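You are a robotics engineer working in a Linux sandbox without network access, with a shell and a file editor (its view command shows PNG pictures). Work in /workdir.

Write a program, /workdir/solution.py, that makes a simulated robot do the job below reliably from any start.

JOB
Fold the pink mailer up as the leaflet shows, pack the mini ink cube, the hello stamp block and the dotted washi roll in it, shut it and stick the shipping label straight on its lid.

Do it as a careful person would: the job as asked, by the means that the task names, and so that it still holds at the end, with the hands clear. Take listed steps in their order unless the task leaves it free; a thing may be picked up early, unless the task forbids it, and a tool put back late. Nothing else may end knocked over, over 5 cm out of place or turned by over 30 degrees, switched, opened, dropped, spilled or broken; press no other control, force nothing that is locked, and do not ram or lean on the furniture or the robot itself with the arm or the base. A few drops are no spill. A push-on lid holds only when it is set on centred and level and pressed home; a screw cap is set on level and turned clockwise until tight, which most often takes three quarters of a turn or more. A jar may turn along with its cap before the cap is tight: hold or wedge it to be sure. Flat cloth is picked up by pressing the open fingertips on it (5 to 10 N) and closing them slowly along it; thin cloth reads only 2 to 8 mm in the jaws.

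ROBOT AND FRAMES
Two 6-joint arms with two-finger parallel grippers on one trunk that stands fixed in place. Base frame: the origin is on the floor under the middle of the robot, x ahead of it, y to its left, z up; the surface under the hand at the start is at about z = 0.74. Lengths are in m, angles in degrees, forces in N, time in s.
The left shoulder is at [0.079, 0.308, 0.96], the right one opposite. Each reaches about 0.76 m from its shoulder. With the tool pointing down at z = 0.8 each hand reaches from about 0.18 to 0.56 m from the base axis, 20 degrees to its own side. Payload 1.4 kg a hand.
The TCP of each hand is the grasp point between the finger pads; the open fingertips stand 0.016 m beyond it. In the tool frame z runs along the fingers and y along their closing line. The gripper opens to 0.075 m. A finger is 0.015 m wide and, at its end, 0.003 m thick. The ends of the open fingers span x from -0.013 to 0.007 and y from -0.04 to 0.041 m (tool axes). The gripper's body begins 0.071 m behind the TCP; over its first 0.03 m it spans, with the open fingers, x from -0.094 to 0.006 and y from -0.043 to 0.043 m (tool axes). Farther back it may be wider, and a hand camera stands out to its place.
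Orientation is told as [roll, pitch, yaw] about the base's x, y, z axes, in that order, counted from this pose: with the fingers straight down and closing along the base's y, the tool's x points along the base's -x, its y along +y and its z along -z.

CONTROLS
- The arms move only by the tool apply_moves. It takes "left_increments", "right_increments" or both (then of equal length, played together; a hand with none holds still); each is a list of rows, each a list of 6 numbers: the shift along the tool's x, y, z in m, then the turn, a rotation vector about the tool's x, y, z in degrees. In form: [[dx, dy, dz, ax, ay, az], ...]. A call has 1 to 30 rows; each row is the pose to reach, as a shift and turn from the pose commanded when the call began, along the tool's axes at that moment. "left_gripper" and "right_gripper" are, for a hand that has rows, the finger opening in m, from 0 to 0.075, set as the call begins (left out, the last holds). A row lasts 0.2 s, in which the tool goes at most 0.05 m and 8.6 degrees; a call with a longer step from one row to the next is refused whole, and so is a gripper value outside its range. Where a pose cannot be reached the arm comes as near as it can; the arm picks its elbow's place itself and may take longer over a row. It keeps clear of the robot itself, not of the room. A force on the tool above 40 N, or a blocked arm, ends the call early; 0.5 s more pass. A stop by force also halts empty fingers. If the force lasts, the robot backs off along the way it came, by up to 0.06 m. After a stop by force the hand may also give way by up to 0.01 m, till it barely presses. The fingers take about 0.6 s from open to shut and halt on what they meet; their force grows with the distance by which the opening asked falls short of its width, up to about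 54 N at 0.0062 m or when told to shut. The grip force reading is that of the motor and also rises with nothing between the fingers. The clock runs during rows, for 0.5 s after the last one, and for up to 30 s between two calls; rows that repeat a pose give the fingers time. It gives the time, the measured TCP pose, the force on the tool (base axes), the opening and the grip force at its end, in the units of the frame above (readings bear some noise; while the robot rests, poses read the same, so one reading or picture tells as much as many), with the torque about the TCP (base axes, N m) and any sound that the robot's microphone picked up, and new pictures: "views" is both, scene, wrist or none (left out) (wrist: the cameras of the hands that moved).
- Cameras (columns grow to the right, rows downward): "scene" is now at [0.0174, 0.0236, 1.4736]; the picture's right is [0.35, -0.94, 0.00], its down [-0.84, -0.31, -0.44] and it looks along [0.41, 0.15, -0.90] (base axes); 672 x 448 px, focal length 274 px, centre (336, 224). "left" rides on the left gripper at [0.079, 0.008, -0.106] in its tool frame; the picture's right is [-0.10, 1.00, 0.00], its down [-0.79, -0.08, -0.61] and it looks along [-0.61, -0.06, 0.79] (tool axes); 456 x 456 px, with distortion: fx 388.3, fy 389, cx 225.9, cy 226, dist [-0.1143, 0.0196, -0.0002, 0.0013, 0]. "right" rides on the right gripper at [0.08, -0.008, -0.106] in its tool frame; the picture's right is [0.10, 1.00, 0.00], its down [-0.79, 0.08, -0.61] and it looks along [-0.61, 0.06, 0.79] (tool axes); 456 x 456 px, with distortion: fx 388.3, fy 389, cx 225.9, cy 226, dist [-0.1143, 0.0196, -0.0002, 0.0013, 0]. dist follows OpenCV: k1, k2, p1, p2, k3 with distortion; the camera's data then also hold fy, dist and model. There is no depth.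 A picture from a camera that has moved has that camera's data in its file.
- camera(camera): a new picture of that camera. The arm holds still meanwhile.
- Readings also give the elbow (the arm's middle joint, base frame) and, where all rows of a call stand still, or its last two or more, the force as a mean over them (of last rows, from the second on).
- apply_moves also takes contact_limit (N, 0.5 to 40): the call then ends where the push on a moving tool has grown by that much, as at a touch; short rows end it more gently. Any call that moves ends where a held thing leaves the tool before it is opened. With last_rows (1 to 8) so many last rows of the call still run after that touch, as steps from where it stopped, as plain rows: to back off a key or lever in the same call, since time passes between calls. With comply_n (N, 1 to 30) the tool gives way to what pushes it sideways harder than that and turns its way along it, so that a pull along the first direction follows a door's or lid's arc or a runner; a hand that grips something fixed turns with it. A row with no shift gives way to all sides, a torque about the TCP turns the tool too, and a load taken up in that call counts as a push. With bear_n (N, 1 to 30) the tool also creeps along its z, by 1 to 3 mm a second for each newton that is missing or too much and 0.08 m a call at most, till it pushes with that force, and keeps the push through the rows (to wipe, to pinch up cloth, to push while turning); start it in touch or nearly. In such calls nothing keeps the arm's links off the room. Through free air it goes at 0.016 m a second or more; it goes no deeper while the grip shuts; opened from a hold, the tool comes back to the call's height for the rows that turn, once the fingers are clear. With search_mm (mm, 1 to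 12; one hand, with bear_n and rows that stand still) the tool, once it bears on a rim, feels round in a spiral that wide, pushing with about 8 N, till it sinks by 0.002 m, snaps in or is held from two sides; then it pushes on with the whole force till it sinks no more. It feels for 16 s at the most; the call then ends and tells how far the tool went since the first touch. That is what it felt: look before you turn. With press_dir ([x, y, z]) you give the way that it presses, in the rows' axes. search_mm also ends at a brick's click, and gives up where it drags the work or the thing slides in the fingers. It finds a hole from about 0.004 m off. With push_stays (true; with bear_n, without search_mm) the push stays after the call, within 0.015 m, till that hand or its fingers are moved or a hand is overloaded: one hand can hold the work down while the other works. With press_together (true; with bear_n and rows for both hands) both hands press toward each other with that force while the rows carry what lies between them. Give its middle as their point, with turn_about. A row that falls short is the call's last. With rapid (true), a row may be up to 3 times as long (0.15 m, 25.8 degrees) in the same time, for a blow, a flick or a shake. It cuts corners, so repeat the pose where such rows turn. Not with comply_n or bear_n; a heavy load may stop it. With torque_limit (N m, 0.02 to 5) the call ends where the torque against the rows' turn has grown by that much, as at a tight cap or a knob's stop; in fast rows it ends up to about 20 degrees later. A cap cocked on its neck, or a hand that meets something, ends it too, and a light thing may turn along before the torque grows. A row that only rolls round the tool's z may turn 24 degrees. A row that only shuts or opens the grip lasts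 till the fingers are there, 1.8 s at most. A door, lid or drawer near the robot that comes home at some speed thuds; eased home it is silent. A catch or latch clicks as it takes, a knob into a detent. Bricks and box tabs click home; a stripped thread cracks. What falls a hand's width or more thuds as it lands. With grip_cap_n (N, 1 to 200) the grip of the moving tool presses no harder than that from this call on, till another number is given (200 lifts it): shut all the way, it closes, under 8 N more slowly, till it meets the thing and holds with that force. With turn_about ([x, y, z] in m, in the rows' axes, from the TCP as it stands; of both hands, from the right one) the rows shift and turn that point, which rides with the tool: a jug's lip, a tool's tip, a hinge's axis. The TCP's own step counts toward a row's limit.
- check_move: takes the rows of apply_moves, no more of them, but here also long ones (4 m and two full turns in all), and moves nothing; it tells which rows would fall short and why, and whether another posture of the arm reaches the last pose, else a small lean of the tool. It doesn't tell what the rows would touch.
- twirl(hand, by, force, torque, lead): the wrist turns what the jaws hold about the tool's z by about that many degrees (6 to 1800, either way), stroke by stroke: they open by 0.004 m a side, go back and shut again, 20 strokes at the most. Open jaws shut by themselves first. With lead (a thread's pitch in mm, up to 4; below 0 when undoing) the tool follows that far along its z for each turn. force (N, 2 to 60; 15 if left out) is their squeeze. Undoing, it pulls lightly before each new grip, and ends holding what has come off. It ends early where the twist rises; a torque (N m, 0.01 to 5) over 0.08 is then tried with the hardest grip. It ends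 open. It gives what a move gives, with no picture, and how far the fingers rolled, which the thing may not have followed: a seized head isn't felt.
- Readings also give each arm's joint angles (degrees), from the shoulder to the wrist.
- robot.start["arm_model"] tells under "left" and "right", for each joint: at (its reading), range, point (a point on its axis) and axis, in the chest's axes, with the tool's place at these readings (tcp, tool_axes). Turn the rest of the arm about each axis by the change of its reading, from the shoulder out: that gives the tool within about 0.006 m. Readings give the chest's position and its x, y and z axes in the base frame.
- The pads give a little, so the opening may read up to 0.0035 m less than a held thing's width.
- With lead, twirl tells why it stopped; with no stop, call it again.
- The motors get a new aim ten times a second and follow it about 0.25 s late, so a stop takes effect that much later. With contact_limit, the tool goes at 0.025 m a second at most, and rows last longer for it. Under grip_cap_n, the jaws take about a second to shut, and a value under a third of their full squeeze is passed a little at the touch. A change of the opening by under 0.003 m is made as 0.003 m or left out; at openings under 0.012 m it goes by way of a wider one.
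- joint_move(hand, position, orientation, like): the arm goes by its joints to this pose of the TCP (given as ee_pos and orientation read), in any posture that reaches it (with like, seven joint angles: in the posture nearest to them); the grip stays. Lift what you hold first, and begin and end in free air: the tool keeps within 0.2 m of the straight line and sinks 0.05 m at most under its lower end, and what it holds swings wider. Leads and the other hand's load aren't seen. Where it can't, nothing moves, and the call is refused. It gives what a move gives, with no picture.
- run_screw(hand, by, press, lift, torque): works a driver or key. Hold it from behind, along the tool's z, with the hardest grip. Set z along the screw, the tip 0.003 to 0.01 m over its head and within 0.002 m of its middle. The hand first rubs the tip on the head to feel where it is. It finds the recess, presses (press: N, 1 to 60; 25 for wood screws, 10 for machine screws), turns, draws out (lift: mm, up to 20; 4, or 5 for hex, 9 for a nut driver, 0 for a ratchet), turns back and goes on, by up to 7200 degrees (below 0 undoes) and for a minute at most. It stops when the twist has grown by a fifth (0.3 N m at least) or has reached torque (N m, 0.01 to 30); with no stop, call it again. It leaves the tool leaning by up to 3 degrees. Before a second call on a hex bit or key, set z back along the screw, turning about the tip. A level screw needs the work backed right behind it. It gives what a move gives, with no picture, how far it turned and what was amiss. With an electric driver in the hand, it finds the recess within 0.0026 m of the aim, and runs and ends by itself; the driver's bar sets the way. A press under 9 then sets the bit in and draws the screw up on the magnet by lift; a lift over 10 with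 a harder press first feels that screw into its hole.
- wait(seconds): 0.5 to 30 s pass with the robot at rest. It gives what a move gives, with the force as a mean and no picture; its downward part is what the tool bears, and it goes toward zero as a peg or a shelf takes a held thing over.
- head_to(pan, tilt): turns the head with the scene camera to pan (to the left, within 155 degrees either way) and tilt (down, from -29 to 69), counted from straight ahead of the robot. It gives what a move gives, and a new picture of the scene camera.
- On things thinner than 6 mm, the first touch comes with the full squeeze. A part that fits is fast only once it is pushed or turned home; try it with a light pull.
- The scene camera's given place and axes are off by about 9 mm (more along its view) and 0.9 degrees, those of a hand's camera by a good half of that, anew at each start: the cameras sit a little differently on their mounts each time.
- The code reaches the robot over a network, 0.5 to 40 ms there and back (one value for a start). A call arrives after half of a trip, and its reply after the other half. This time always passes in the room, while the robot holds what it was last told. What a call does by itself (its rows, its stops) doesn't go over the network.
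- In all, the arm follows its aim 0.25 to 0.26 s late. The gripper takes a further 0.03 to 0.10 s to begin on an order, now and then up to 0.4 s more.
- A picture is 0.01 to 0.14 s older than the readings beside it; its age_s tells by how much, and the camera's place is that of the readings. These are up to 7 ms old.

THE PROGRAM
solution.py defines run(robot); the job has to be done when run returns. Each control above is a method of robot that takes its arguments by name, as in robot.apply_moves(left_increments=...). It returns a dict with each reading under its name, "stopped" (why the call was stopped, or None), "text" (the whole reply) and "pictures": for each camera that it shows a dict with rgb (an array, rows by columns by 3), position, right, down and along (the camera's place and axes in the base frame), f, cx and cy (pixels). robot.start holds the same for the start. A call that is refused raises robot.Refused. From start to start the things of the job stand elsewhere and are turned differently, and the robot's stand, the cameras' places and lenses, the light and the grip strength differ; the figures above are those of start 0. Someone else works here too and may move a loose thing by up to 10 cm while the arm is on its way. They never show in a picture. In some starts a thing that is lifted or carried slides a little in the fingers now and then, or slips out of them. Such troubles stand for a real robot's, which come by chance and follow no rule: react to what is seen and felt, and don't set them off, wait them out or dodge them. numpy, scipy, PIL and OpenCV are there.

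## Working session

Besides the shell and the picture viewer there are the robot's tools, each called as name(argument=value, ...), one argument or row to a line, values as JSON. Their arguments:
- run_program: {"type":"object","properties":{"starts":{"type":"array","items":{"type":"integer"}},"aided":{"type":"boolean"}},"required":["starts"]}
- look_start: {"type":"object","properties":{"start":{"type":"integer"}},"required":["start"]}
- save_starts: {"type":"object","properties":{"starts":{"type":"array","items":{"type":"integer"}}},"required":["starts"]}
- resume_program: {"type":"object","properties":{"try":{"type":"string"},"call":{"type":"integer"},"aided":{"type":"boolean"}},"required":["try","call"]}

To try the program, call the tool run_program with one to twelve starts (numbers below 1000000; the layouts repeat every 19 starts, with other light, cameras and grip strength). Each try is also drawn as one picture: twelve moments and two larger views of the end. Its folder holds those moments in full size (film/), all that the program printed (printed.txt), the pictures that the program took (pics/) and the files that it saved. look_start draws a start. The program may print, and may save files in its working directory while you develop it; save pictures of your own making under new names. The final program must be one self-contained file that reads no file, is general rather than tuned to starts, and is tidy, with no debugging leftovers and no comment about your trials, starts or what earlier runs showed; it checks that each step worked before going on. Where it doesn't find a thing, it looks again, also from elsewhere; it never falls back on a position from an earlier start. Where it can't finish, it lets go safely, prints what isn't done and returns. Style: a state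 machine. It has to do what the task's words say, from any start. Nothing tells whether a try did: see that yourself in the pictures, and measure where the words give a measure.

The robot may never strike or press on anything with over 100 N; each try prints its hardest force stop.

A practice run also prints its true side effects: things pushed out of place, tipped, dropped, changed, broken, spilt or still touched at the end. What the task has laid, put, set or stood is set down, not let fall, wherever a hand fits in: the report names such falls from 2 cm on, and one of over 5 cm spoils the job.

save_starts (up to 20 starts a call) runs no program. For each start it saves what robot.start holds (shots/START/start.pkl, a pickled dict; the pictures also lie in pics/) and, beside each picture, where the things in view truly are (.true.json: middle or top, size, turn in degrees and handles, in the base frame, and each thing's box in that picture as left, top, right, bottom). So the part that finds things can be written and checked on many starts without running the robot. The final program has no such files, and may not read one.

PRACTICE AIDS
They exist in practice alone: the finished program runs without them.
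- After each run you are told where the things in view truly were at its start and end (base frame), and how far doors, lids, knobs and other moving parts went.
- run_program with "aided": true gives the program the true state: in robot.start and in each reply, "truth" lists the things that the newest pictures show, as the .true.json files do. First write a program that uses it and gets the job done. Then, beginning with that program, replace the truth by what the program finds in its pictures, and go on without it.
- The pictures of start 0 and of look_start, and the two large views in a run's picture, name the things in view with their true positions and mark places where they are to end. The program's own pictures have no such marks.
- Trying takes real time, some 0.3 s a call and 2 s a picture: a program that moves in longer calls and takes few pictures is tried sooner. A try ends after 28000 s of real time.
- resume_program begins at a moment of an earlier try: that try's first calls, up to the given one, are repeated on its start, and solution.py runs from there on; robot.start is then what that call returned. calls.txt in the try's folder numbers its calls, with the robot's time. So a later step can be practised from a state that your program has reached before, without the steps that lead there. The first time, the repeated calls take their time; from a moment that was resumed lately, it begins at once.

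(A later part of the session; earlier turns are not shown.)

```bash
cd /workdir && dev/py - <<'E'
from ed import *
sub("    stops = [(x - 6, 175 * SIDE[hand], 28),","    stops = [(max(x - 6, -8), 175 * SIDE[hand], 28),")
sub("FARTHEST_SPOTS = lattice([250], (-215, 215), [130])","FARTHEST_SPOTS = lattice([255], (-235, 235), [130])")
redef("def laying(",'''def laying(style, slope, up=0, back=0, gap=0):
    """The hand's pose when the label's far end is on the lid and the rest slopes up to the fingers."""
    ahead = vec(*polar(style[1]), 0)
    free = max(LABEL_FREE, np.abs(ahead) @ (LABEL_FREE, 25, 0) - 4)
    point = LABEL_PLACE - 20 * EX + (free * (1 - cos(slope)) - back) * ahead + (free * sin(slope) + up) * EZ
    return label_grip(point, *style, gap=gap)
''')
sub("""            return label.pose @ label_grip((x, 0, label.height + up), *style)""",
"""            return label.pose @ label_grip((*((x + 21) * polar(style[1]) - (21, 0)), label.height + up), *style)""")
sub("(10, 0, 20, -10, -20, -35, -48)","(10, 0, 20, 30, 38, -10, -20, -35)")
sub("""            name, [pose(-40, 30, style), pose(-32, 4, style), pose(-10, 80, style),
                   self.tracker.box @ laying(style, 53, 25), self.tracker.box @ laying(style, 10, 4, 20)], 10, points, 6)), None)""",
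"""            name, [pose(-40, 20, style), pose(-32, 4, style), self.tracker.box @ laying(style, 53, 25),
                   self.tracker.box @ laying(style, 10, 4)], 10, points, 6)), None)""")
E
dev/py - <<'E'
import numpy as np
for h in (0,10,20,30,38): print(h, 58*np.cos(np.radians(h))+25*np.sin(np.radians(h)))
E
dev/py dev/build.py lib; dev/py dev/dry.py 10 & dev/py dev/dry.py 3; wait
```

```text
0 58.0
10 61.46005411638132
20 63.052675588724405
30 62.729473419497445
38 61.09616059233132
3 drag[290 68 0 ] drag[350 68 0 ] | square_up/drag l-plate 7, side_wall/click_side_wall r-CMDhh -5, pack/park> l-room 3, leave_label/move r-plate 11 24s
10 purple[ 293 -463 -75 ] tan[ 228 -500 45 ] teal[ 228 -415 180 ] drag[350 -88 -11 ] teal[ 403 -353 -180 ] teal[ 403 -353 -180 ] teal[ 403 -353 -180 ] teal[ 403 -353 -180 ] teal[ 403 -353 -180 ] teal[ 403 -353 -180 ] teal[ 403 -353 -180 ] teal[ 403 -353 -180 ] teal[ 403 -353 -180 ] teal[ 403 -353 -180 ] teal[ 403 -353 -180 ] teal[ 403 -353 -180 ] teal[ 403 -353 -180 ] teal[ 403 -353 -180 ] teal[ 403 -353 -180 ] !! pack: this is getting nowhere | raise_lid/swing_lid> r-leaf -3, raise_lid/swing_lid r-leaf -2, stand_ear/pry_front_ear> r-plate 3, stand_ear/pry_front_ear r-plate 3, stand_ear/pry_front_ear r-CMDplate 4, stand_ear/stand_front_ear r-plate -1, lift_front/lift_front_wall r-plate 5, first_back_ear/tuck_back_ear r-leaf 4, side_wall/raise_side_wall r-plate 2, side_wall/roll_side_wall r-plate 7, side_wall/roll_side_wall r-CMDplate 7, side_wall/click_side_wall r-plate 11, side_wall/click_side_wall r-CMDplate 7, pack/carry r-plate 10, pack/put_aside> r-plate 8 56s
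```

```bash
cd /workdir && dev/py - <<'E'
from ed import *
sub("FARTHEST_SPOTS = lattice([255], (-235, 235), [130])","FARTHEST_SPOTS = lattice([250], (-225, 225), [130])")
redef("def laying(",'''def laying(style, slope, up=0, back=0, gap=0):
    """The hand's pose when the label's far end is on the lid and the rest slopes up to the fingers."""
    way = vec(*(LABEL_FREE * (1 - cos(slope)) - back) * polar(style[1]), LABEL_FREE * sin(slope) + up)
    return label_grip(LABEL_PLACE - 20 * EX + way, *style, gap=gap)
''')
sub("""                 (178 - spread_out(NEAREST_SPOTS, plans)[..., 0].min(axis=1)) / 2,""",
"""                 (178 - nearest) / 2, 2 * (174 - nearest),""")
sub("""        lacks = [np.minimum""","""        nearest = spread_out(NEAREST_SPOTS, plans)[..., 0].min(axis=1)
        lacks = [np.minimum""")
E
dev/py dev/build.py lib; cat > tmp/s.py <<'E'
import sys,os; sys.path.insert(0,'dev')
import dry,lib,builtins; from lib import *
os.environ['UNTIL']='pack'; job=dry.dry(10); room=job.room; b=job.body; job.park(); box=job.tracker.box
plate=skin([lattice(*BASE_PLATE)],10)
for item in room.items:
  for h in HANDS:
    pts=room.obstacles(h,item); o=[]
    for p in way_into_box(box,h,item):
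        q,r=b.joints_for(h,p); ch=b.chain(h,q); o.append(f'{r:.0f}/{clearance(h,ch,42,plate):.0f}/{clearance(h,ch,42,pts):.0f}')
    builtins.print(item.name,h,' '.join(o),solve_arm(h,way_into_box(box,h,item)[0])[0].round())
E
dev/py tmp/s.py
```

```text
10 purple[ 293 -463 -75 ] tan[ 228 -500 45 ] teal[ 228 -415 180 ] drag[370 -88 -11 ] | raise_lid/swing_lid> r-leaf -10, raise_lid/swing_lid r-leaf -7, stand_back/bend_back_wall_over r-leaf 4, first_back_ear/tuck_back_ear> r-leaf 5, first_back_ear/tuck_back_ear r-leaf 2, other_ears/tuck_back_ear> l-feeder 4, other_ears/tuck_back_ear l-feeder 3 14s
washi roll left 44/30/19 53/30/15 58/30/13 58/30/10 58/30/8 58/30/8 [ 37.  25. 131. -18. 108.  19.]
washi roll right 14/21/19 24/27/15 50/30/13 47/30/10 47/30/8 47/30/8 [ 16.   5. 162. -28. 109.  20.]
ink cube left 59/30/10 65/30/19 55/30/19 62/30/13 63/30/13 65/30/6 [ 35.  27. 116.  12. 100.  21.]
ink cube right 27/20/10 34/22/19 57/30/19 60/30/13 61/30/13 60/30/6 [ 12.   4. 148.   3. 100.  21.]
stamp block left 56/30/10 64/30/18 48/30/18 55/30/12 55/30/11 58/30/4 [ 35.  26. 119.   9. 101.  21.]
stamp block right 25/16/10 33/22/18 49/30/18 46/30/12 46/30/11 45/30/4 [ 13.   3. 150.   1. 101.  21.]
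```

```bash
cd /workdir && dev/py - <<'E'
from ed import *
s=open('src/60_job.py').read()
a=s.index("FINGER_SPOTS = "); b=s.index("def leading_hand(")
s=s[:a]+'''FINGER_SPOTS = np.array([(-28, 204, 0), (-28, -204, 0), (-76, 135, 0), (214, 76, 0)])  # where fingers touch the mat
WRIST_SPOTS = np.array([(250, 225, 130), (250, -225, 130), (285, 225, 130)])  # how far out the wrists swing
CAMERA_SPOTS = lattice([-170], (-140, 140), [0])  # how near the robot the hands' cameras come


def work_place(room, angles, slack=18):
    """Where the mailer should lie with such folds. That is where it lies now, unless it does worse there by slack.
    The last of the fingers' and of the wrists' spots belong to raising the lid."""
    hand, raised = leading_hand(room), angles.get("back", 0) > 10
    fingers, wrists = (spots[:-1 if raised else None] * (1, SIDE[hand], 1) for spots in (FINGER_SPOTS, WRIST_SPOTS))
    bulk = np.vstack([card_points(folded(np.eye(4), angles), ["flap"])[::3], wrists])
    to_mat, (_, mat_y, mat_yaw) = inverse(room.mat), plan_of(room.mat)

    def worth(plans):
        x, y, yaw = plans.T
        ahead, aside, up = place(to_mat, spread_out(bulk, plans)).T
        middle = place(inverse(room.label.pose), spread_out(BLANK_MIDDLE[None, :3, 3], plans))[:, 0]
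        nearest = spread_out(CAMERA_SPOTS, plans)[..., 0].min(axis=1)
        lacks = {"leaflet": np.minimum(ahead - LEAFLET_SLOPE * up - LEAFLET_FOOT, 250 - np.abs(aside)).max(axis=0) + 14,
                 "mat": (np.abs(place(to_mat, spread_out(fingers, plans))[..., :2]) - MAT).max(axis=(1, 2)) + 10,
                 "feeder": 250 - norm(middle - np.clip(middle, *np.transpose(FEEDER))),
                 "base": np.maximum((178 - nearest) / 2, 2 * raised * (174 - nearest)),
                 "reach": norm(spread_out(fingers, plans)[:, -1] - SHOULDER[hand]) - 595,
                 "walls": np.abs(place(to_mat, plans * (1, 1, 0))[:, 1]) + 380 - BOOTH_WALLS}
        return -(4 * np.maximum(list(lacks.values()), 0).sum(axis=0) + 2 * np.abs(wrap(yaw - mat_yaw / 5))
                 + 0.6 * np.abs(x - 355) + 0.2 * np.abs(y - mat_y - 10) + 0.5 * np.maximum(np.abs(y) - 70, 0))

    now = plan_of(room.tracker.box)
    best = best_plan(worth, vec(350, 0, mat_yaw / 5), 160, 4, 0, 1)
    return lying(*(now if np.diff(worth(np.array([now, best])))[0] < slack else best))


'''+s[b:]
open('src/60_job.py','w').write(s)
E
dev/py dev/build.py lib; dev/py dev/dry.py 10 10,8,0,-3 10,-5,0,-2 & UNTIL=stand_ear dev/py dev/dry.py 0 3 7 13 12 18 5 14; wait
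```

```text
0 tan[ 492 371 -180 ] drag[354 116 0 ] |  2s
3 drag[290 68 0 ] drag[354 68 0 ] | square_up/drag l-plate 7 4s
7 teal[506 280 90 ] tan[406 282 0 ] purple[487 353 -45 ] drag[302 28 -0 ] drag[354 28 -0 ] | square_up/drag> l-plate 9, square_up/drag l-plate 3 14s
10 purple[ 293 -463 -75 ] tan[ 228 -500 45 ] teal[ 228 -415 180 ] drag[346 -84 -9 ] drag[362 -92 -9 ] !! take_label: the right hand cannot reach [ 268 -207 153 ] | raise_lid/swing_lid> r-leaf 2, stand_back/bend_back_wall_over r-leaf 1, first_back_ear/tuck_back_ear> r-leaf 3, first_back_ear/tuck_back_ear r-leaf 0, pack/pick> r-plate 9, pack/pick r-plate 7, pack/carry r-plate 6, wing/fold_wing> l-feeder -1, wing/fold_wing l-feeder 0, take_label/travel> r-feeder 1, take_label/travel> r-room 3, take_label/move r-feeder 3 24s
13 purple[392 261 75 ] drag[294 20 0 ] drag[354 20 0 ] |  10s
12 teal[ 391 395 -180 ] purple[511 357 -30 ] drag[354 116 -0 ] |  3s
18 tan[589 356 0 ] purple[409 380 120 ] teal[ 489 356 -180 ] drag[390 104 0 ] drag[398 28 0 ] |  5s
5 purple[411 222 135 ] teal[491 234 0 ] drag[334 -20 0 ] drag[354 -20 0 ] |  5s
14 tan[ 483 258 -180 ] teal[564 280 -90 ] drag[354 0 -0 ] |  3s
10 purple[ 293 -463 -75 ] tan[ 228 -500 45 ] teal[ 228 -415 180 ] drag[346 -84 -9 ] drag[362 -92 -9 ] drag[370 -92 -12 ] !! take_label: the label is out of reach | raise_lid/swing_lid> r-leaf 2, stand_ear/stand_front_ear r-plate 12, stand_back/bend_back_wall_over r-leaf 1, first_back_ear/tuck_back_ear> r-leaf 5, first_back_ear/tuck_back_ear r-leaf 3, pack/pick> r-plate 9, pack/carry r-plate 11, wing/fold_wing> l-feeder -7, wing/fold_wing l-feeder -5, wing/fold_wing l-room 3 24s
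10 purple[ 293 -463 -75 ] tan[ 228 -500 45 ] teal[ 228 -415 180 ] drag[346 -84 -9 ] drag[362 -92 -9 ] drag[357 -92 -11 ] teal[ 403 -353 -180 ] tan[ 394 -361 0 ] tan[ 394 -361 0 ] tan[ 394 -361 0 ] tan[ 394 -361 0 ] tan[ 394 -361 0 ] tan[ 394 -361 0 ] tan[ 394 -361 0 ] tan[ 394 -361 0 ] tan[ 394 -361 0 ] tan[ 394 -361 0 ] tan[ 394 -361 0 ] tan[ 394 -361 0 ] tan[ 394 -361 0 ] !! pack: this is getting nowhere | raise_lid/swing_lid> r-leaf 2, stand_ear/pry_front_ear> r-plate 8, stand_ear/pry_front_ear r-plate 8, stand_ear/pry_front_ear r-CMDplate 12, stand_ear/stand_front_ear r-plate 5, lift_front/lift_front_wall r-plate 10, stand_back/bend_back_wall_over r-leaf 5, first_back_ear/tuck_back_ear r-leaf 3, side_wall/raise_side_wall r-plate 9, side_wall/roll_side_wall r-CMDplate 11, side_wall/click_side_wall r-CMDplate 9, pack/carry r-plate 8, pack/put_aside> r-plate 8 50s
```

```bash
cd /workdir && cat > tmp/s.py <<'E'
import sys,os; sys.path.insert(0,'dev')
import builtins; from lib import *
plate=skin([lattice(*BASE_PLATE)],10)
for pitch in (50,58,65):
 for h in (20,30,38,46):
    o=[]; st=(1,h,pitch)
    for B in ((362,-92,-9),(357,-92,-12),(372,-92,-14),(400,-60,0)):
      o.append('|')
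      for a in ((pitch+3,30),(pitch+3,0),(10,0),(10,0,52)):
        q,r=solve_arm('right',lying(*B)@laying(st,*a)); o.append(f'{r:.0f}')
      o.append(str(np.minimum(q-JOINT_RANGE[:,0],JOINT_RANGE[:,1]-q).argmin())+'j')
    builtins.print(pitch,h,' '.join(o))
E
dev/py tmp/s.py
```

```text
50 20 | -1 -1 -3 -8 5j | -6 -6 -8 -15 5j | -7 -7 -9 -16 5j | 7 7 7 6 5j
50 30 | 3 3 3 -5 2j | -1 -1 -1 -6 2j | -2 -2 -2 -5 5j | 11 11 11 9 2j
50 38 | 6 6 7 -4 2j | 2 2 3 -7 2j | 1 1 1 -5 2j | 13 13 14 12 2j
50 46 | 8 8 9 -1 2j | 4 4 5 -4 2j | 3 3 4 -2 2j | 14 14 16 16 2j
58 20 | -2 -2 -4 -8 5j | -6 -6 -9 -15 5j | -7 -7 -10 -16 5j | 6 6 6 5 5j
58 30 | 2 2 2 0 2j | -2 -2 -3 -5 5j | -3 -3 -4 -6 5j | 9 9 10 12 5j
58 38 | 4 4 5 -0 2j | 0 0 1 -3 2j | -1 -1 -1 -1 2j | 11 11 13 16 2j
58 46 | 5 5 8 2 2j | 1 1 3 -2 2j | -0 -0 1 0 2j | 12 12 15 20 2j
65 20 | -2 -2 -4 -8 5j | -6 -6 -9 -14 5j | -7 -7 -10 -15 5j | 6 6 6 5 5j
65 30 | 1 1 1 1 5j | -3 -3 -3 -5 5j | -4 -4 -5 -7 5j | 8 8 10 12 5j
65 38 | 3 3 4 4 2j | -1 -1 -0 1 2j | -3 -3 -2 -0 5j | 10 10 12 17 5j
65 46 | 3 3 7 6 2j | -1 -1 2 2 2j | -2 -2 -0 3 2j | 10 10 14 22 5j
```

```bash
cd /workdir && dev/py - <<'E'
from ed import *
sub("2 * item.half[1], points, 8)\n","2 * item.half[1], points, 5)\n")
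sub('''    return label_grip(LABEL_PLACE - 20 * EX + way, *style, gap=gap)
''','''    return label_grip(LABEL_PLACE - 20 * EX + way, *style, gap=gap)


def at_feeder(label, style, ahead, up):
    return label.pose @ label_grip(vec(*ahead * polar(style[1]), label.height + up) - 21 * EX, *style)


def labelling_hand(room):
    return "left" if room.label.pose[1, 3] > room.tracker.box[1, 3] else "right"


def label_style(room, box):
    """A camera side and a heading with which the label can be both taken and laid, or None."""
    hand = labelling_hand(room)
    far_across = SIDE[hand] * box[1, 3] < -60  # the wrist then has to keep away from the other shoulder
    for heading, side in itertools.product((0, -10, 10, -20) if far_across else (10, 0, 20, 30, -10, -20), (1, -1)):
        style = side * SIDE[hand], heading * side * SIDE[hand]
        poses = [at_feeder(room.label, style, -19, 20), at_feeder(room.label, style, -11, 4),
                 box @ laying(style, 53, 25), box @ laying(style, 10, 4, 20)]
        if room.allows(hand, poses, 10, room.fixed, 6):
            return style
    return None
''')
s=open('src/60_job.py').read()
a=s.index("    def take_label("); b=s.index("    def lay_label(")
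s=s[:a]+'''    def take_label(self):
        room, body, label, name = self.room, self.body, self.room.label, labelling_hand(self.room)
        self.worker, self.helper = self.hands[name], self.hands[OTHER[name]]
        self.worker.let_go()
        self.helper.stand_by()
        self.style = label_style(room, self.tracker.box)
        require(self.style, "the label is out of reach")
        pose = functools.partial(at_feeder, label, self.style)
        room.travel(name, pose(-37, 62), 30)
        require(room.sees(label, body.view(name)), "the label is not on its feeder")
        body.move(name, pose(-19, 20), pose(-11, 0))
        body.settle(name)
        body.move(name, pose(2, -1), pose(2, 6), speed=20)
        body.move(name, pose(0, 3), gap=16)
        body.move(name, pose(-2, 2), gap=0, grip_cap_n=15)
        body.grip(name, 0)
        body.move(name, pose(1, 15), pose(11, 35), pose(16, 55), pose(11, 80), speed=30)
        body.swing({name: self.tracker.box @ laying(self.style, 53, 50)}, speed=80)
        require(not room.sees(label, body.view("scene")), "the label has stayed on its feeder")
        return "lay_label"

'''+s[b:]
s=s.replace("self.label_style","self.style")
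open('src/60_job.py','w').write(s)
sub('''        require(self.angle("flap") > 30, "the tuck flap does not stay folded")
        return "shut"
''','''        require(self.angle("flap") > 30, "the tuck flap does not stay folded")
        return "shut" if self.labelling_place(-1) else "make_elbow_room"

    def labelling_place(self, steps):
        """The mailer's pose some steps away from the labelling arm's shoulder, if the label can be laid there."""
        box = lying(*plan_of(self.tracker.box) + steps * vec(8, *vec(-4, -3) * SIDE[labelling_hand(self.room)]))
        return label_style(self.room, box) and [box]

    def make_elbow_room(self):
        """Slides the mailer, while its front wall can still be held, to where the label can be laid on it."""
        places = [box for steps in range(10) for box in self.labelling_place(steps) or []][:3]
        if places:
            hold_front_wall(self.helper)
            slide_tray(self.helper, places[-1])
            require(apart(self.tracker.box, places[-1])[0] < 15, "the mailer did not come along")
        return "shut"
''')
sub('''def pinch_wall(hand):''','''def slide_tray(hand, goal):
    """Takes the tray along by the wall that is held."""
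    hand.go(hand.here())
    hand.body.move(hand.name, goal @ inverse(hand.tracker.box) @ hand.body.goal(hand.name), speed=30)
    hand.tracker.put_box(*plan_of(goal), 10, 8)
    hand.let_go()
    hand.room.look([hand.name])


def pinch_wall(hand):''')
E
dev/py - <<'E'
from ed import *
sub('''        return "shut" if self.labelling_place(-1) else "make_elbow_room"

    def labelling_place(self, steps):
        """The mailer's pose some steps away from the labelling arm's shoulder, if the label can be laid there."""
        box = lying(*plan_of(self.tracker.box) + steps * vec(8, *vec(-4, -3) * SIDE[labelling_hand(self.room)]))
        return label_style(self.room, box) and [box]
''','''        return "make_elbow_room"
''')
sub('''        places = [box for steps in range(10) for box in self.labelling_place(steps) or []][:3]
        if places:
            hold_front_wall(self.helper)
            slide_tray(self.helper, places[-1])
            require(apart(self.tracker.box, places[-1])[0] < 15, "the mailer did not come along")
''','''        away = vec(8, *vec(-4, -3) * SIDE[labelling_hand(self.room)])
        places = [lying(*plan_of(self.tracker.box) + steps * away) for steps in range(-1, 10)]
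        fit = list(itertools.islice((box for box in places if label_style(self.room, box)), 3))
        if fit and fit[0] is not places[0]:
            self.worker.park()
            hold_front_wall(self.helper)
            slide_tray(self.helper, fit[-1])
            require(apart(self.tracker.box, fit[-1])[0] < 15, "the mailer did not come along")
''')
E
sed -n 66,80p dev/harness.py | cut -c1-260; dev/py dev/build.py lib; dev/py dev/dry.py 10 10,-5,0,-2 & dev/py dev/dry.py 0 15; wait
```

```text
        ' '.join(f"{abbr(c)}={v:.0f}"+(f"~{s:.0f}" if s>1.5 else '')+(f"({A[c]:.0f})" if c in A else '') for (c,v),s in zip(self.angles.items(),sd[CREASE_AT:]) if abs(v)>.5 or abs(A.get(c,0))>.5))
    return r
Tracker.update=spy_update
def dump_job(job):
    r=job.room
    return dict(tr=plain(job.tracker),arms=plain(job.body.arms),mat=r.mat,poses=[t.pose for t in(r.label,*r.items)],holds={n:h.holds for n,h in job.hands.items()},worker=job.worker.name,
        load=r.load and (r.load[0],r.items.index(r.load[1])),rest={k:v for k,v in job.__dict__.items() if isinstance(v,(str,int,float,tuple,list,set,np.ndarray,type(None)))})
def load_job(job,d):
    r=job.room; job.tracker.__dict__.update(unplain(d['tr']).__dict__); job.body.arms=unplain(d['arms']); r.mat=d['mat']
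    for t,p in zip((r.label,*r.items),d['poses']): t.pose=p
    for n,h in job.hands.items(): h.holds=d['holds'][n]
    job.worker,job.helper=job.hands[d['worker']],job.hands[OTHER[d['worker']]]; r.load=d['load'] and (d['load'][0],r.items[d['load'][1]]); job.__dict__.update(d['rest'])
    if r.mat is not None: r.furnish()
def checkpoint(job,name):
    n=G['spy'].n; pickle.dump((n,dump_job(job)),open(f'c{n:04d}.pkl','wb')); log(f'== {n} {name} t={G["spy"].t}')
0 tan[ 492 371 -180 ] drag[354 116 0 ] | side_wall/click_side_wall r-hh 2, side_wall/click_side_wall r-CMDhh -10, pack/park> l-room 3, pack/park> r-room 3 22s
10 purple[ 293 -463 -75 ] tan[ 228 -500 45 ] teal[ 228 -415 180 ] drag[346 -84 -9 ] drag[362 -92 -9 ] drag[386 -80 0 ] tan[ 342 -122 -9 ] | raise_lid/swing_lid> r-leaf 2, stand_back/bend_back_wall_over r-leaf 1, first_back_ear/tuck_back_ear> r-leaf 3, first_back_ear/tuck_back_ear r-leaf 0, pack/pick> r-plate 9, pack/pick r-plate 7, pack/carry r-plate 6, wing/fold_wing> l-feeder -1, wing/fold_wing l-feeder 0, take_label/travel> r-room 3, take_label/move r-feeder 4 27s
15 tan[ 410 263 -180 ] purple[489 226 -15 ] drag[346 -16 -0 ] teal[428 167 45 ] | side_wall/click_side_wall r-hh 3, pack/park> l-hh 2, leave_label/move r-plate 9 24s
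10 purple[ 293 -463 -75 ] tan[ 228 -500 45 ] teal[ 228 -415 180 ] drag[346 -84 -9 ] drag[362 -92 -9 ] drag[357 -92 -11 ] teal[ 403 -353 -180 ] drag[389 -76 1 ] teal[343 -61 -11 ] tan[ 336 -122 -11 ] | raise_lid/swing_lid> r-leaf 2, stand_ear/pry_front_ear> r-plate 8, stand_ear/pry_front_ear r-plate 8, stand_ear/pry_front_ear r-CMDplate 12, stand_ear/stand_front_ear r-plate 5, lift_front/lift_front_wall r-plate 10, stand_back/bend_back_wall_over r-leaf 5, first_back_ear/tuck_back_ear r-leaf 3, side_wall/raise_side_wall r-plate 9, side_wall/roll_side_wall r-CMDplate 11, side_wall/click_side_wall r-CMDplate 9, pack/pick> r-plate 10, pack/pick r-plate 7, pack/carry r-plate 5, pack/put_aside> r-plate 8, wing/fold_wing> l-feeder -2, wing/fold_wing l-feeder 1, take_label/travel> r-room 3, take_label/move r-feeder 4 28s
```

```bash
cd /workdir && dev/py dev/build.py dev fail=6 && rm -rf old/src_100 && cp -r src old/src_100; df -h /workdir | tail -1
```

```text
/dev/vda        252G  6.8G   75G   9% /
```

run_program(
  starts=[162,169,187,152,160,164],
  aided=true,
)

```text
start 162: the program ran to its end; ended at 209 s after 128 calls; force stops 0; side effects: none; picture: runs/100_start162/film.png
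truly, at the start (base frame, m): pink mailer middle [0.254, -0.219, 0.75], turned -132.0 degrees; mini ink cube middle [0.367, 0.056, 0.758], turned -145.0 degrees; pink mailer inside top [0.257, -0.221, 0.752], turned -132.0 degrees; hello stamp block middle [0.507, -0.019, 0.758], turned 69.0 degrees; dotted washi roll middle [0.536, -0.205, 0.757], turned -79.0 degrees; shipping label middle [0.038, -0.501, 0.824], turned -135.0 degrees; pink mailer right back ear middle [0.243, -0.346, 0.75], turned to 0.0 degrees (shut 90.0, open 0.0); pink mailer left front ear middle [0.265, -0.091, 0.75], turned to -0.0 degrees (shut 90.0, open 0.0); green project mat middle [0.251, -0.269, 0.744], turned -135.0 degrees; pink mailer back wall middle [0.313, -0.271, 0.75], turned to -0.0 degrees (shut 90.0, open 0.0); pink mailer right outer wall middle [0.181, -0.301, 0.75], turned to 0.0 degrees (shut 90.0, open 0.0); pink mailer right lid wing middle [0.309, -0.39, 0.75], turned to 0.0 degrees (shut 90.0, open 0.0); pink mailer left wall top middle [0.347, -0.114, 0.75], turned to -0.0 degrees (shut 90.0, open 0.0); pink mailer left inner wall middle [0.366, -0.093, 0.75], turned to -0.0 degrees (shut 90.0, open 0.0); pink mailer lid middle [0.37, -0.321, 0.75], turned to -0.0 degrees (shut 90.0, open 0.0); pink mailer left outer wall middle [0.327, -0.136, 0.75], turned to 0.0 degrees (shut 90.0, open 0.0)
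truly, at the end (base frame, m): pink mailer middle [0.25, -0.22, 0.75], turned -133.0 degrees; mini ink cube middle [0.367, 0.056, 0.758], turned -145.0 degrees; pink mailer inside top [0.253, -0.223, 0.752], turned -133.0 degrees; hello stamp block middle [0.507, -0.019, 0.758], turned 69.0 degrees; dotted washi roll middle [0.292, -0.457, 0.757], turned -63.0 degrees; shipping label middle [0.038, -0.501, 0.824], turned -135.0 degrees; pink mailer right lid wing middle [0.301, -0.392, 0.75], turned to 0.0 degrees (shut 90.0, open 0.0); pink mailer right back ear middle [0.236, -0.347, 0.75], turned to 0.0 degrees (shut 90.0, open 0.0); mailer leaflet middle [0.481, -0.501, 0.873], turned -135.0 degrees; pink mailer lid middle [0.363, -0.325, 0.75], turned to -0.0 degrees (shut 90.0, open 0.0); pink mailer tuck flap middle [0.416, -0.375, 0.75], turned to 0.0 degrees (shut 90.0, open 0.0); pink mailer right inner wall middle [0.135, -0.343, 0.751], turned to -0.0 degrees (shut 90.0, open 0.0); pink mailer right wall top middle [0.154, -0.322, 0.751], turned to -0.0 degrees (shut 90.0, open 0.0); label feeder middle [0.07, -0.534, 0.786], turned -135.0 degrees; pink mailer right outer wall middle [0.175, -0.3, 0.75], turned to 0.0 degrees (shut 90.0, open 0.0); pink mailer back wall middle [0.307, -0.273, 0.75], turned to 0.0 degrees (shut 90.0, open 0.0)
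truly, parts that move: pink mailer right back ear turns from 90 (shut) to 0 (open) degrees: 0 at the start, 0 to 0 on the way, 0 at the end; pink mailer left front ear turns from 90 (shut) to 0 (open) degrees: -0 at the start, -0 to -0 on the way, -0 at the end; pink mailer back wall turns from 90 (shut) to 0 (open) degrees: -0 at the start, -0 to -0 on the way, 0 at the end; pink mailer right outer wall turns from 90 (shut) to 0 (open) degrees: 0 at the start, 0 to 0 on the way, 0 at the end; pink mailer right lid wing turns from 90 (shut) to 0 (open) degrees: 0 at the start, 0 to 0 on the way, 0 at the end; pink mailer left wall top turns from 90 (shut) to 0 (open) degrees: -0 at the start, -0 to -0 on the way, -0 at the end; pink mailer left inner wall turns from 90 (shut) to 0 (open) degrees: -0 at the start, -0 to -0 on the way, -0 at the end; pink mailer lid turns from 90 (shut) to 0 (open) degrees: -0 at the start, -0 to -0 on the way, -0 at the end
calibrate: the left camera's pictures do not agree
make_room: there is no way to put the stamp block aside
make_room: there is no way to put the stamp block aside
make_room: there is no way to put the stamp block aside
make_room: there is no way to put the stamp block aside
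Not done: folding the mailer up, packing it, shutting it, sticking the label on

start 169: the program ran to its end; ended at 568 s after 385 calls; force stops 0; side effects: none; picture: runs/100_start169/film.png
truly, at the start (base frame, m): pink mailer middle [0.356, 0.047, 0.75], turned -38.0 degrees; mini ink cube middle [0.216, 0.363, 0.758], turned 49.0 degrees; pink mailer inside top [0.359, 0.05, 0.752], turned -38.0 degrees; hello stamp block middle [0.359, 0.422, 0.758], turned 49.0 degrees; dotted washi roll middle [0.475, 0.342, 0.757], turned 177.0 degrees; shipping label middle [0.385, -0.231, 0.824], turned -90.0 degrees; pink mailer left lid wing middle [0.38, 0.226, 0.75], turned to 0.0 degrees (shut 90.0, open 0.0); pink mailer front wall middle [0.308, -0.014, 0.75], turned to 0.0 degrees (shut 90.0, open 0.0); pink mailer left back ear middle [0.323, 0.171, 0.75], turned to 0.0 degrees (shut 90.0, open 0.0); pink mailer left front ear middle [0.229, 0.05, 0.75], turned to -0.0 degrees (shut 90.0, open 0.0); pink mailer right front ear middle [0.39, -0.076, 0.75], turned to -0.0 degrees (shut 90.0, open 0.0); pink mailer left inner wall middle [0.223, 0.151, 0.75], turned to -0.0 degrees (shut 90.0, open 0.0); pink mailer left wall top middle [0.246, 0.133, 0.75], turned to -0.0 degrees (shut 90.0, open 0.0); pink mailer left outer wall middle [0.27, 0.115, 0.75], turned to 0.0 degrees (shut 90.0, open 0.0); green project mat middle [0.367, 0.084, 0.744], turned -90.0 degrees; pink mailer lid middle [0.451, 0.169, 0.75], turned to -0.0 degrees (shut 90.0, open 0.0)
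truly, at the end (base frame, m): pink mailer middle [0.362, 0.072, 0.75], turned -52.0 degrees; mini ink cube middle [0.216, 0.363, 0.758], turned 49.0 degrees; pink mailer inside top [0.366, 0.075, 0.752], turned -52.0 degrees; hello stamp block middle [0.359, 0.422, 0.758], turned 49.0 degrees; dotted washi roll middle [0.475, 0.342, 0.757], turned 177.0 degrees; shipping label middle [0.385, -0.231, 0.824], turned -90.0 degrees; label feeder middle [0.43, -0.231, 0.786], turned -90.0 degrees; pink mailer left inner wall middle [0.258, 0.205, 0.751], turned to -0.0 degrees (shut 90.0, open 0.0); pink mailer left lid wing middle [0.428, 0.24, 0.751], turned to 0.0 degrees (shut 90.0, open 0.0); pink mailer left back ear middle [0.359, 0.2, 0.751], turned to 0.0 degrees (shut 90.0, open 0.0); pink mailer left wall top middle [0.276, 0.182, 0.75], turned to 0.0 degrees (shut 90.0, open 0.0); pink mailer left outer wall middle [0.294, 0.159, 0.75], turned to 0.0 degrees (shut 90.0, open 0.0); pink mailer left front ear middle [0.239, 0.105, 0.751], turned to 0.0 degrees (shut 90.0, open 0.0); pink mailer lid middle [0.484, 0.168, 0.75], turned to -0.0 degrees (shut 90.0, open 0.0); pink mailer right front ear middle [0.366, -0.055, 0.751], turned to 0.0 degrees (shut 90.0, open 0.0); pink mailer tuck flap middle [0.541, 0.213, 0.75], turned to 0.0 degrees (shut 90.0, open 0.0)
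truly, parts that move: pink mailer left lid wing turns from 90 (shut) to 0 (open) degrees: 0 at the start, 0 to 0 on the way, 0 at the end; pink mailer front wall turns from 90 (shut) to 0 (open) degrees: 0 at the start, 0 to 0 on the way, 0 at the end; pink mailer left back ear turns from 90 (shut) to 0 (open) degrees: 0 at the start, 0 to 0 on the way, 0 at the end; pink mailer left front ear turns from 90 (shut) to 0 (open) degrees: -0 at the start, -0 to -0 on the way, 0 at the end; pink mailer right front ear turns from 90 (shut) to 0 (open) degrees: -0 at the start, -0 to -0 on the way, 0 at the end; pink mailer left inner wall turns from 90 (shut) to 0 (open) degrees: -0 at the start, -0 to -0 on the way, -0 at the end; pink mailer left wall top turns from 90 (shut) to 0 (open) degrees: -0 at the start, -0 to -0 on the way, 0 at the end; pink mailer left outer wall turns from 90 (shut) to 0 (open) degrees: 0 at the start, 0 to 0 on the way, 0 at the end
square_up: the mailer does not come to lie square
square_up: the mailer does not come to lie square
square_up: the mailer does not come to lie square
square_up: the mailer does not come to lie square
Not done: folding the mailer up, packing it, shutting it, sticking the label on

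start 187: the program ran to its end; ended at 993 s after 696 calls; force stops 0; side effects: none; picture: runs/100_start187/film.png
truly, at the start (base frame, m): pink mailer middle [0.437, 0.053, 0.75], turned 154.0 degrees; mini ink cube middle [0.251, 0.228, 0.758], turned 41.0 degrees; pink mailer inside top [0.435, 0.049, 0.752], turned 154.0 degrees; hello stamp block middle [0.445, 0.405, 0.758], turned 101.0 degrees; dotted washi roll middle [0.523, 0.264, 0.757], turned -74.0 degrees; shipping label middle [0.428, -0.281, 0.824], turned -92.0 degrees; pink mailer right lid wing middle [0.287, -0.047, 0.75], turned to 0.0 degrees (shut 90.0, open 0.0); pink mailer right back ear middle [0.311, 0.029, 0.75], turned to 0.0 degrees (shut 90.0, open 0.0); pink mailer lid middle [0.369, -0.086, 0.75], turned to -0.0 degrees (shut 90.0, open 0.0); pink mailer tuck flap middle [0.337, -0.151, 0.75], turned to -0.0 degrees (shut 90.0, open 0.0); pink mailer back wall middle [0.402, -0.017, 0.75], turned to -0.0 degrees (shut 90.0, open 0.0); pink mailer right front ear middle [0.378, 0.167, 0.75], turned to -0.0 degrees (shut 90.0, open 0.0); pink mailer right outer wall middle [0.338, 0.101, 0.75], turned to 0.0 degrees (shut 90.0, open 0.0); pink mailer right inner wall middle [0.285, 0.127, 0.75], turned to -0.0 degrees (shut 90.0, open 0.0); pink mailer right wall top middle [0.311, 0.114, 0.75], turned to -0.0 degrees (shut 90.0, open 0.0); green project mat middle [0.421, 0.034, 0.744], turned -92.0 degrees
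truly, at the end (base frame, m): shipping label middle [0.354, 0.016, 0.803], turned -92.0 degrees; label feeder middle [0.473, -0.282, 0.786], turned -92.0 degrees; pink mailer left wall top middle [0.359, 0.116, 0.804], turned to 79.7 degrees (shut 90.0, open 0.0); pink mailer left inner wall middle [0.359, 0.112, 0.779], turned to 99.4 degrees (shut 90.0, open 0.0); pink mailer right wall top middle [0.353, -0.044, 0.804], turned to 80.3 degrees (shut 90.0, open 0.0); pink mailer right outer wall middle [0.353, -0.048, 0.777], turned to 89.5 degrees (shut 90.0, open 0.0); pink mailer right inner wall middle [0.353, -0.041, 0.779], turned to 98.8 degrees (shut 90.0, open 0.0)
truly, parts that move: pink mailer right lid wing turns from 90 (shut) to 0 (open) degrees: 0 at the start, 0 to 158.7 on the way, 94.3 at the end; pink mailer right back ear turns from 90 (shut) to 0 (open) degrees: 0 at the start, -9.4 to 154.2 on the way, 90.1 at the end; pink mailer lid turns from 90 (shut) to 0 (open) degrees: -0 at the start, -9.2 to 91.5 on the way, 91.4 at the end; pink mailer tuck flap turns from 90 (shut) to 0 (open) degrees: -0 at the start, -2 to 114.3 on the way, 88.1 at the end; pink mailer back wall turns from 90 (shut) to 0 (open) degrees: -0 at the start, -0 to 146.8 on the way, 91.2 at the end; pink mailer right front ear turns from 90 (shut) to 0 (open) degrees: -0 at the start, -0 to 154.6 on the way, 89.4 at the end; pink mailer right outer wall turns from 90 (shut) to 0 (open) degrees: 0 at the start, 0 to 90.5 on the way, 89.5 at the end; pink mailer right inner wall turns from 90 (shut) to 0 (open) degrees: -0 at the start, -0 to 110.4 on the way, 98.8 at the end
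The mailer is folded, packed, shut and labelled.

start 152: the program ran to its end; ended at 969 s after 666 calls; force stops 0; side effects: none; picture: runs/100_start152/film.png
truly, at the start (base frame, m): pink mailer middle [0.348, 0.098, 0.75], turned -86.0 degrees; mini ink cube middle [0.437, 0.487, 0.758], turned -99.0 degrees; pink mailer inside top [0.352, 0.098, 0.752], turned -86.0 degrees; hello stamp block middle [0.502, 0.32, 0.758], turned 161.0 degrees; dotted washi roll middle [0.361, 0.406, 0.757], turned 118.0 degrees; shipping label middle [0.397, -0.196, 0.824], turned -90.0 degrees; pink mailer right front ear middle [0.279, -0.01, 0.75], turned to -0.0 degrees (shut 90.0, open 0.0); pink mailer left inner wall middle [0.336, 0.266, 0.75], turned to -0.0 degrees (shut 90.0, open 0.0); pink mailer left wall top middle [0.338, 0.237, 0.75], turned to -0.0 degrees (shut 90.0, open 0.0); pink mailer front wall middle [0.271, 0.092, 0.75], turned to 0.0 degrees (shut 90.0, open 0.0); pink mailer right outer wall middle [0.356, -0.012, 0.75], turned to 0.0 degrees (shut 90.0, open 0.0); pink mailer left outer wall middle [0.34, 0.208, 0.75], turned to 0.0 degrees (shut 90.0, open 0.0); pink mailer right wall top middle [0.359, -0.041, 0.75], turned to -0.0 degrees (shut 90.0, open 0.0); pink mailer left front ear middle [0.264, 0.194, 0.75], turned to -0.0 degrees (shut 90.0, open 0.0); pink mailer right inner wall middle [0.361, -0.07, 0.75], turned to -0.0 degrees (shut 90.0, open 0.0); pink mailer left back ear middle [0.417, 0.206, 0.75], turned to 0.0 degrees (shut 90.0, open 0.0)
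truly, at the end (base frame, m): shipping label middle [0.35, 0.103, 0.803], turned -92.0 degrees; label feeder middle [0.442, -0.195, 0.786], turned -90.0 degrees; pink mailer left wall top middle [0.354, 0.201, 0.804], turned to 80.1 degrees (shut 90.0, open 0.0); pink mailer left outer wall middle [0.354, 0.205, 0.777], turned to 89.6 degrees (shut 90.0, open 0.0); pink mailer left inner wall middle [0.354, 0.198, 0.779], turned to 99.0 degrees (shut 90.0, open 0.0); pink mailer lid middle [0.353, 0.121, 0.801], turned to 91.4 degrees (shut 90.0, open 0.0); pink mailer front wall middle [0.301, 0.122, 0.777], turned to 89.3 degrees (shut 90.0, open 0.0); pink mailer tuck flap middle [0.304, 0.122, 0.776], turned to 88.0 degrees (shut 90.0, open 0.0); pink mailer back wall middle [0.404, 0.12, 0.777], turned to 91.2 degrees (shut 90.0, open 0.0); green project mat middle [0.383, 0.12, 0.744], turned -90.0 degrees; pink mailer right wall top middle [0.351, 0.041, 0.804], turned to 86.0 degrees (shut 90.0, open 0.0); pink mailer right outer wall middle [0.351, 0.038, 0.777], turned to 89.5 degrees (shut 90.0, open 0.0); pink mailer right inner wall middle [0.351, 0.045, 0.778], turned to 93.2 degrees (shut 90.0, open 0.0)
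truly, parts that move: pink mailer right front ear turns from 90 (shut) to 0 (open) degrees: -0 at the start, -0 to 156.3 on the way, 89.4 at the end; pink mailer left inner wall turns from 90 (shut) to 0 (open) degrees: -0 at the start, -0 to 110.2 on the way, 99 at the end; pink mailer left wall top turns from 90 (shut) to 0 (open) degrees: -0 at the start, -0 to 97.6 on the way, 80.1 at the end; pink mailer front wall turns from 90 (shut) to 0 (open) degrees: 0 at the start, 0 to 91.2 on the way, 89.3 at the end; pink mailer right outer wall turns from 90 (shut) to 0 (open) degrees: 0 at the start, -0.1 to 90.5 on the way, 89.5 at the end; pink mailer left outer wall turns from 90 (shut) to 0 (open) degrees: 0 at the start, 0 to 90.5 on the way, 89.6 at the end; pink mailer right wall top turns from 90 (shut) to 0 (open) degrees: -0 at the start, -0.2 to 99.2 on the way, 86 at the end; pink mailer left front ear turns from 90 (shut) to 0 (open) degrees: -0 at the start, -0 to 151.4 on the way, 89.4 at the end
The mailer is folded, packed, shut and labelled.

start 160: the program ran to its end; ended at 1043 s after 719 calls; force stops 0; side effects: none; picture: runs/100_start160/film.png
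truly, at the start (base frame, m): pink mailer middle [0.293, -0.016, 0.75], turned -90.0 degrees; mini ink cube middle [0.407, 0.316, 0.758], turned -170.0 degrees; pink mailer inside top [0.297, -0.016, 0.752], turned -90.0 degrees; hello stamp block middle [0.334, 0.298, 0.758], turned -136.0 degrees; dotted washi roll middle [0.516, 0.162, 0.757], turned -178.0 degrees; shipping label middle [0.383, -0.331, 0.824], turned -90.0 degrees; pink mailer left inner wall middle [0.292, 0.153, 0.75], turned to -0.0 degrees (shut 90.0, open 0.0); pink mailer front wall middle [0.215, -0.016, 0.75], turned to 0.0 degrees (shut 90.0, open 0.0); pink mailer right outer wall middle [0.293, -0.126, 0.75], turned to 0.0 degrees (shut 90.0, open 0.0); pink mailer right front ear middle [0.216, -0.118, 0.75], turned to -0.0 degrees (shut 90.0, open 0.0); pink mailer left wall top middle [0.292, 0.124, 0.75], turned to -0.0 degrees (shut 90.0, open 0.0); pink mailer left back ear middle [0.369, 0.087, 0.75], turned to 0.0 degrees (shut 90.0, open 0.0); pink mailer right wall top middle [0.293, -0.156, 0.75], turned to -0.0 degrees (shut 90.0, open 0.0); pink mailer left outer wall middle [0.292, 0.094, 0.75], turned to 0.0 degrees (shut 90.0, open 0.0); pink mailer back wall middle [0.371, -0.016, 0.75], turned to -0.0 degrees (shut 90.0, open 0.0); pink mailer right back ear middle [0.369, -0.118, 0.75], turned to 0.0 degrees (shut 90.0, open 0.0)
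truly, at the end (base frame, m): shipping label middle [0.363, -0.031, 0.803], turned -88.0 degrees; label feeder middle [0.429, -0.331, 0.786], turned -90.0 degrees; pink mailer left wall top middle [0.361, 0.07, 0.804], turned to 80.4 degrees (shut 90.0, open 0.0); pink mailer right wall top middle [0.364, -0.09, 0.804], turned to 81.0 degrees (shut 90.0, open 0.0); pink mailer left inner wall middle [0.361, 0.066, 0.779], turned to 98.7 degrees (shut 90.0, open 0.0); pink mailer right outer wall middle [0.364, -0.094, 0.777], turned to 89.5 degrees (shut 90.0, open 0.0); pink mailer right inner wall middle [0.364, -0.087, 0.779], turned to 98.1 degrees (shut 90.0, open 0.0)
truly, parts that move: pink mailer left inner wall turns from 90 (shut) to 0 (open) degrees: -0 at the start, -0 to 110.1 on the way, 98.7 at the end; pink mailer front wall turns from 90 (shut) to 0 (open) degrees: 0 at the start, 0 to 91.2 on the way, 89.3 at the end; pink mailer right outer wall turns from 90 (shut) to 0 (open) degrees: 0 at the start, 0 to 90.5 on the way, 89.5 at the end; pink mailer right front ear turns from 90 (shut) to 0 (open) degrees: -0 at the start, -0 to 156.7 on the way, 89.4 at the end; pink mailer left wall top turns from 90 (shut) to 0 (open) degrees: -0 at the start, -0 to 98.9 on the way, 80.4 at the end; pink mailer left back ear turns from 90 (shut) to 0 (open) degrees: 0 at the start, -23.3 to 154.2 on the way, 89.4 at the end; pink mailer right wall top turns from 90 (shut) to 0 (open) degrees: -0 at the start, -0.2 to 99.2 on the way, 81 at the end; pink mailer left outer wall turns from 90 (shut) to 0 (open) degrees: 0 at the start, 0 to 90.5 on the way, 89.5 at the end
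The mailer is folded, packed, shut and labelled.

start 164: the program ran to its end; ended at 967 s after 680 calls; force stops 0; side effects: none; picture: runs/100_start164/film.png
truly, at the start (base frame, m): pink mailer middle [0.361, 0.146, 0.75], turned -104.0 degrees; mini ink cube middle [0.25, 0.336, 0.758], turned -121.0 degrees; pink mailer inside top [0.365, 0.145, 0.752], turned -104.0 degrees; hello stamp block middle [0.501, 0.469, 0.758], turned 121.0 degrees; dotted washi roll middle [0.519, 0.283, 0.757], turned -36.0 degrees; shipping label middle [0.428, -0.197, 0.824], turned -91.0 degrees; pink mailer right inner wall middle [0.319, -0.018, 0.75], turned to -0.0 degrees (shut 90.0, open 0.0); pink mailer right wall top middle [0.326, 0.01, 0.75], turned to -0.0 degrees (shut 90.0, open 0.0); pink mailer right outer wall middle [0.334, 0.039, 0.75], turned to 0.0 degrees (shut 90.0, open 0.0); pink mailer right front ear middle [0.261, 0.066, 0.75], turned to -0.0 degrees (shut 90.0, open 0.0); pink mailer left front ear middle [0.312, 0.264, 0.75], turned to -0.0 degrees (shut 90.0, open 0.0); pink mailer left inner wall middle [0.403, 0.309, 0.75], turned to -0.0 degrees (shut 90.0, open 0.0); pink mailer left wall top middle [0.396, 0.281, 0.75], turned to -0.0 degrees (shut 90.0, open 0.0); pink mailer right back ear middle [0.41, 0.028, 0.75], turned to 0.0 degrees (shut 90.0, open 0.0); pink mailer left outer wall middle [0.388, 0.252, 0.75], turned to 0.0 degrees (shut 90.0, open 0.0); pink mailer front wall middle [0.286, 0.165, 0.75], turned to 0.0 degrees (shut 90.0, open 0.0)
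truly, at the end (base frame, m): shipping label middle [0.355, 0.096, 0.803], turned -91.0 degrees; label feeder middle [0.474, -0.197, 0.786], turned -91.0 degrees; pink mailer left wall top middle [0.359, 0.197, 0.804], turned to 80.4 degrees (shut 90.0, open 0.0); pink mailer left inner wall middle [0.359, 0.193, 0.779], turned to 98.7 degrees (shut 90.0, open 0.0); pink mailer lid middle [0.358, 0.117, 0.801], turned to 91.4 degrees (shut 90.0, open 0.0); pink mailer front wall middle [0.306, 0.118, 0.777], turned to 89.2 degrees (shut 90.0, open 0.0); pink mailer tuck flap middle [0.309, 0.118, 0.776], turned to 88.1 degrees (shut 90.0, open 0.0); pink mailer back wall middle [0.408, 0.115, 0.777], turned to 91.3 degrees (shut 90.0, open 0.0); pink mailer right wall top middle [0.356, 0.036, 0.804], turned to 81.0 degrees (shut 90.0, open 0.0); green project mat middle [0.417, 0.119, 0.744], turned -91.0 degrees; pink mailer right outer wall middle [0.356, 0.033, 0.777], turned to 89.5 degrees (shut 90.0, open 0.0); pink mailer right inner wall middle [0.356, 0.04, 0.779], turned to 98.1 degrees (shut 90.0, open 0.0); pink mailer right lid wing middle [0.356, 0.046, 0.782], turned to 94.1 degrees (shut 90.0, open 0.0)
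truly, parts that move: pink mailer right inner wall turns from 90 (shut) to 0 (open) degrees: -0 at the start, -0 to 110.1 on the way, 98.1 at the end; pink mailer right wall top turns from 90 (shut) to 0 (open) degrees: -0 at the start, -0.2 to 98.7 on the way, 81 at the end; pink mailer right outer wall turns from 90 (shut) to 0 (open) degrees: 0 at the start, 0 to 90.5 on the way, 89.5 at the end; pink mailer right front ear turns from 90 (shut) to 0 (open) degrees: -0 at the start, -0 to 155.9 on the way, 89.4 at the end; pink mailer left front ear turns from 90 (shut) to 0 (open) degrees: -0 at the start, -0 to 149.9 on the way, 89.4 at the end; pink mailer left inner wall turns from 90 (shut) to 0 (open) degrees: -0 at the start, -0 to 110 on the way, 98.7 at the end; pink mailer left wall top turns from 90 (shut) to 0 (open) degrees: -0 at the start, -0 to 98.6 on the way, 80.4 at the end; pink mailer right back ear turns from 90 (shut) to 0 (open) degrees: 0 at the start, -10.3 to 153.8 on the way, 90.2 at the end
The mailer is folded, packed, shut and labelled.
```

```bash
cd /workdir; dev/lg 100 | cut -c1-600
```

```text
152: 665 done r;!! The mailer is folded, packed, shut and labelled.;

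160: 718 done r;!! The mailer is folded, packed, shut and labelled.;

162: 12 calibrate l;!the left camera's pictures do not agree;109 make_room l;!there is no way to put the stamp block aside;110 make_room left f1;!there is no way to put the stamp block aside;113 make_room left f2;!there is no way to put the stamp block aside;116 make_room left f3;!there is no way to put the stamp block aside;119 give_up l;!! Not done: folding the mailer up, packing it, shutting it, sticking the label on;

164: 679 done r;!! The mailer is folded, packed, shut and labelled.;

169: 53 square_up l;!the mailer does not come to lie square;127 square_up left f1;!the mailer does not come to lie square;207 square_up left f2;!the mailer does not come to lie square;290 square_up left f3;!the mailer does not come to lie square;376 give_up l;!! Not done: folding the mailer up, packing it, shutting it, sticking the label on;

187: 695 done r;!! The mailer is folded, packed, shut and labelled.;
```

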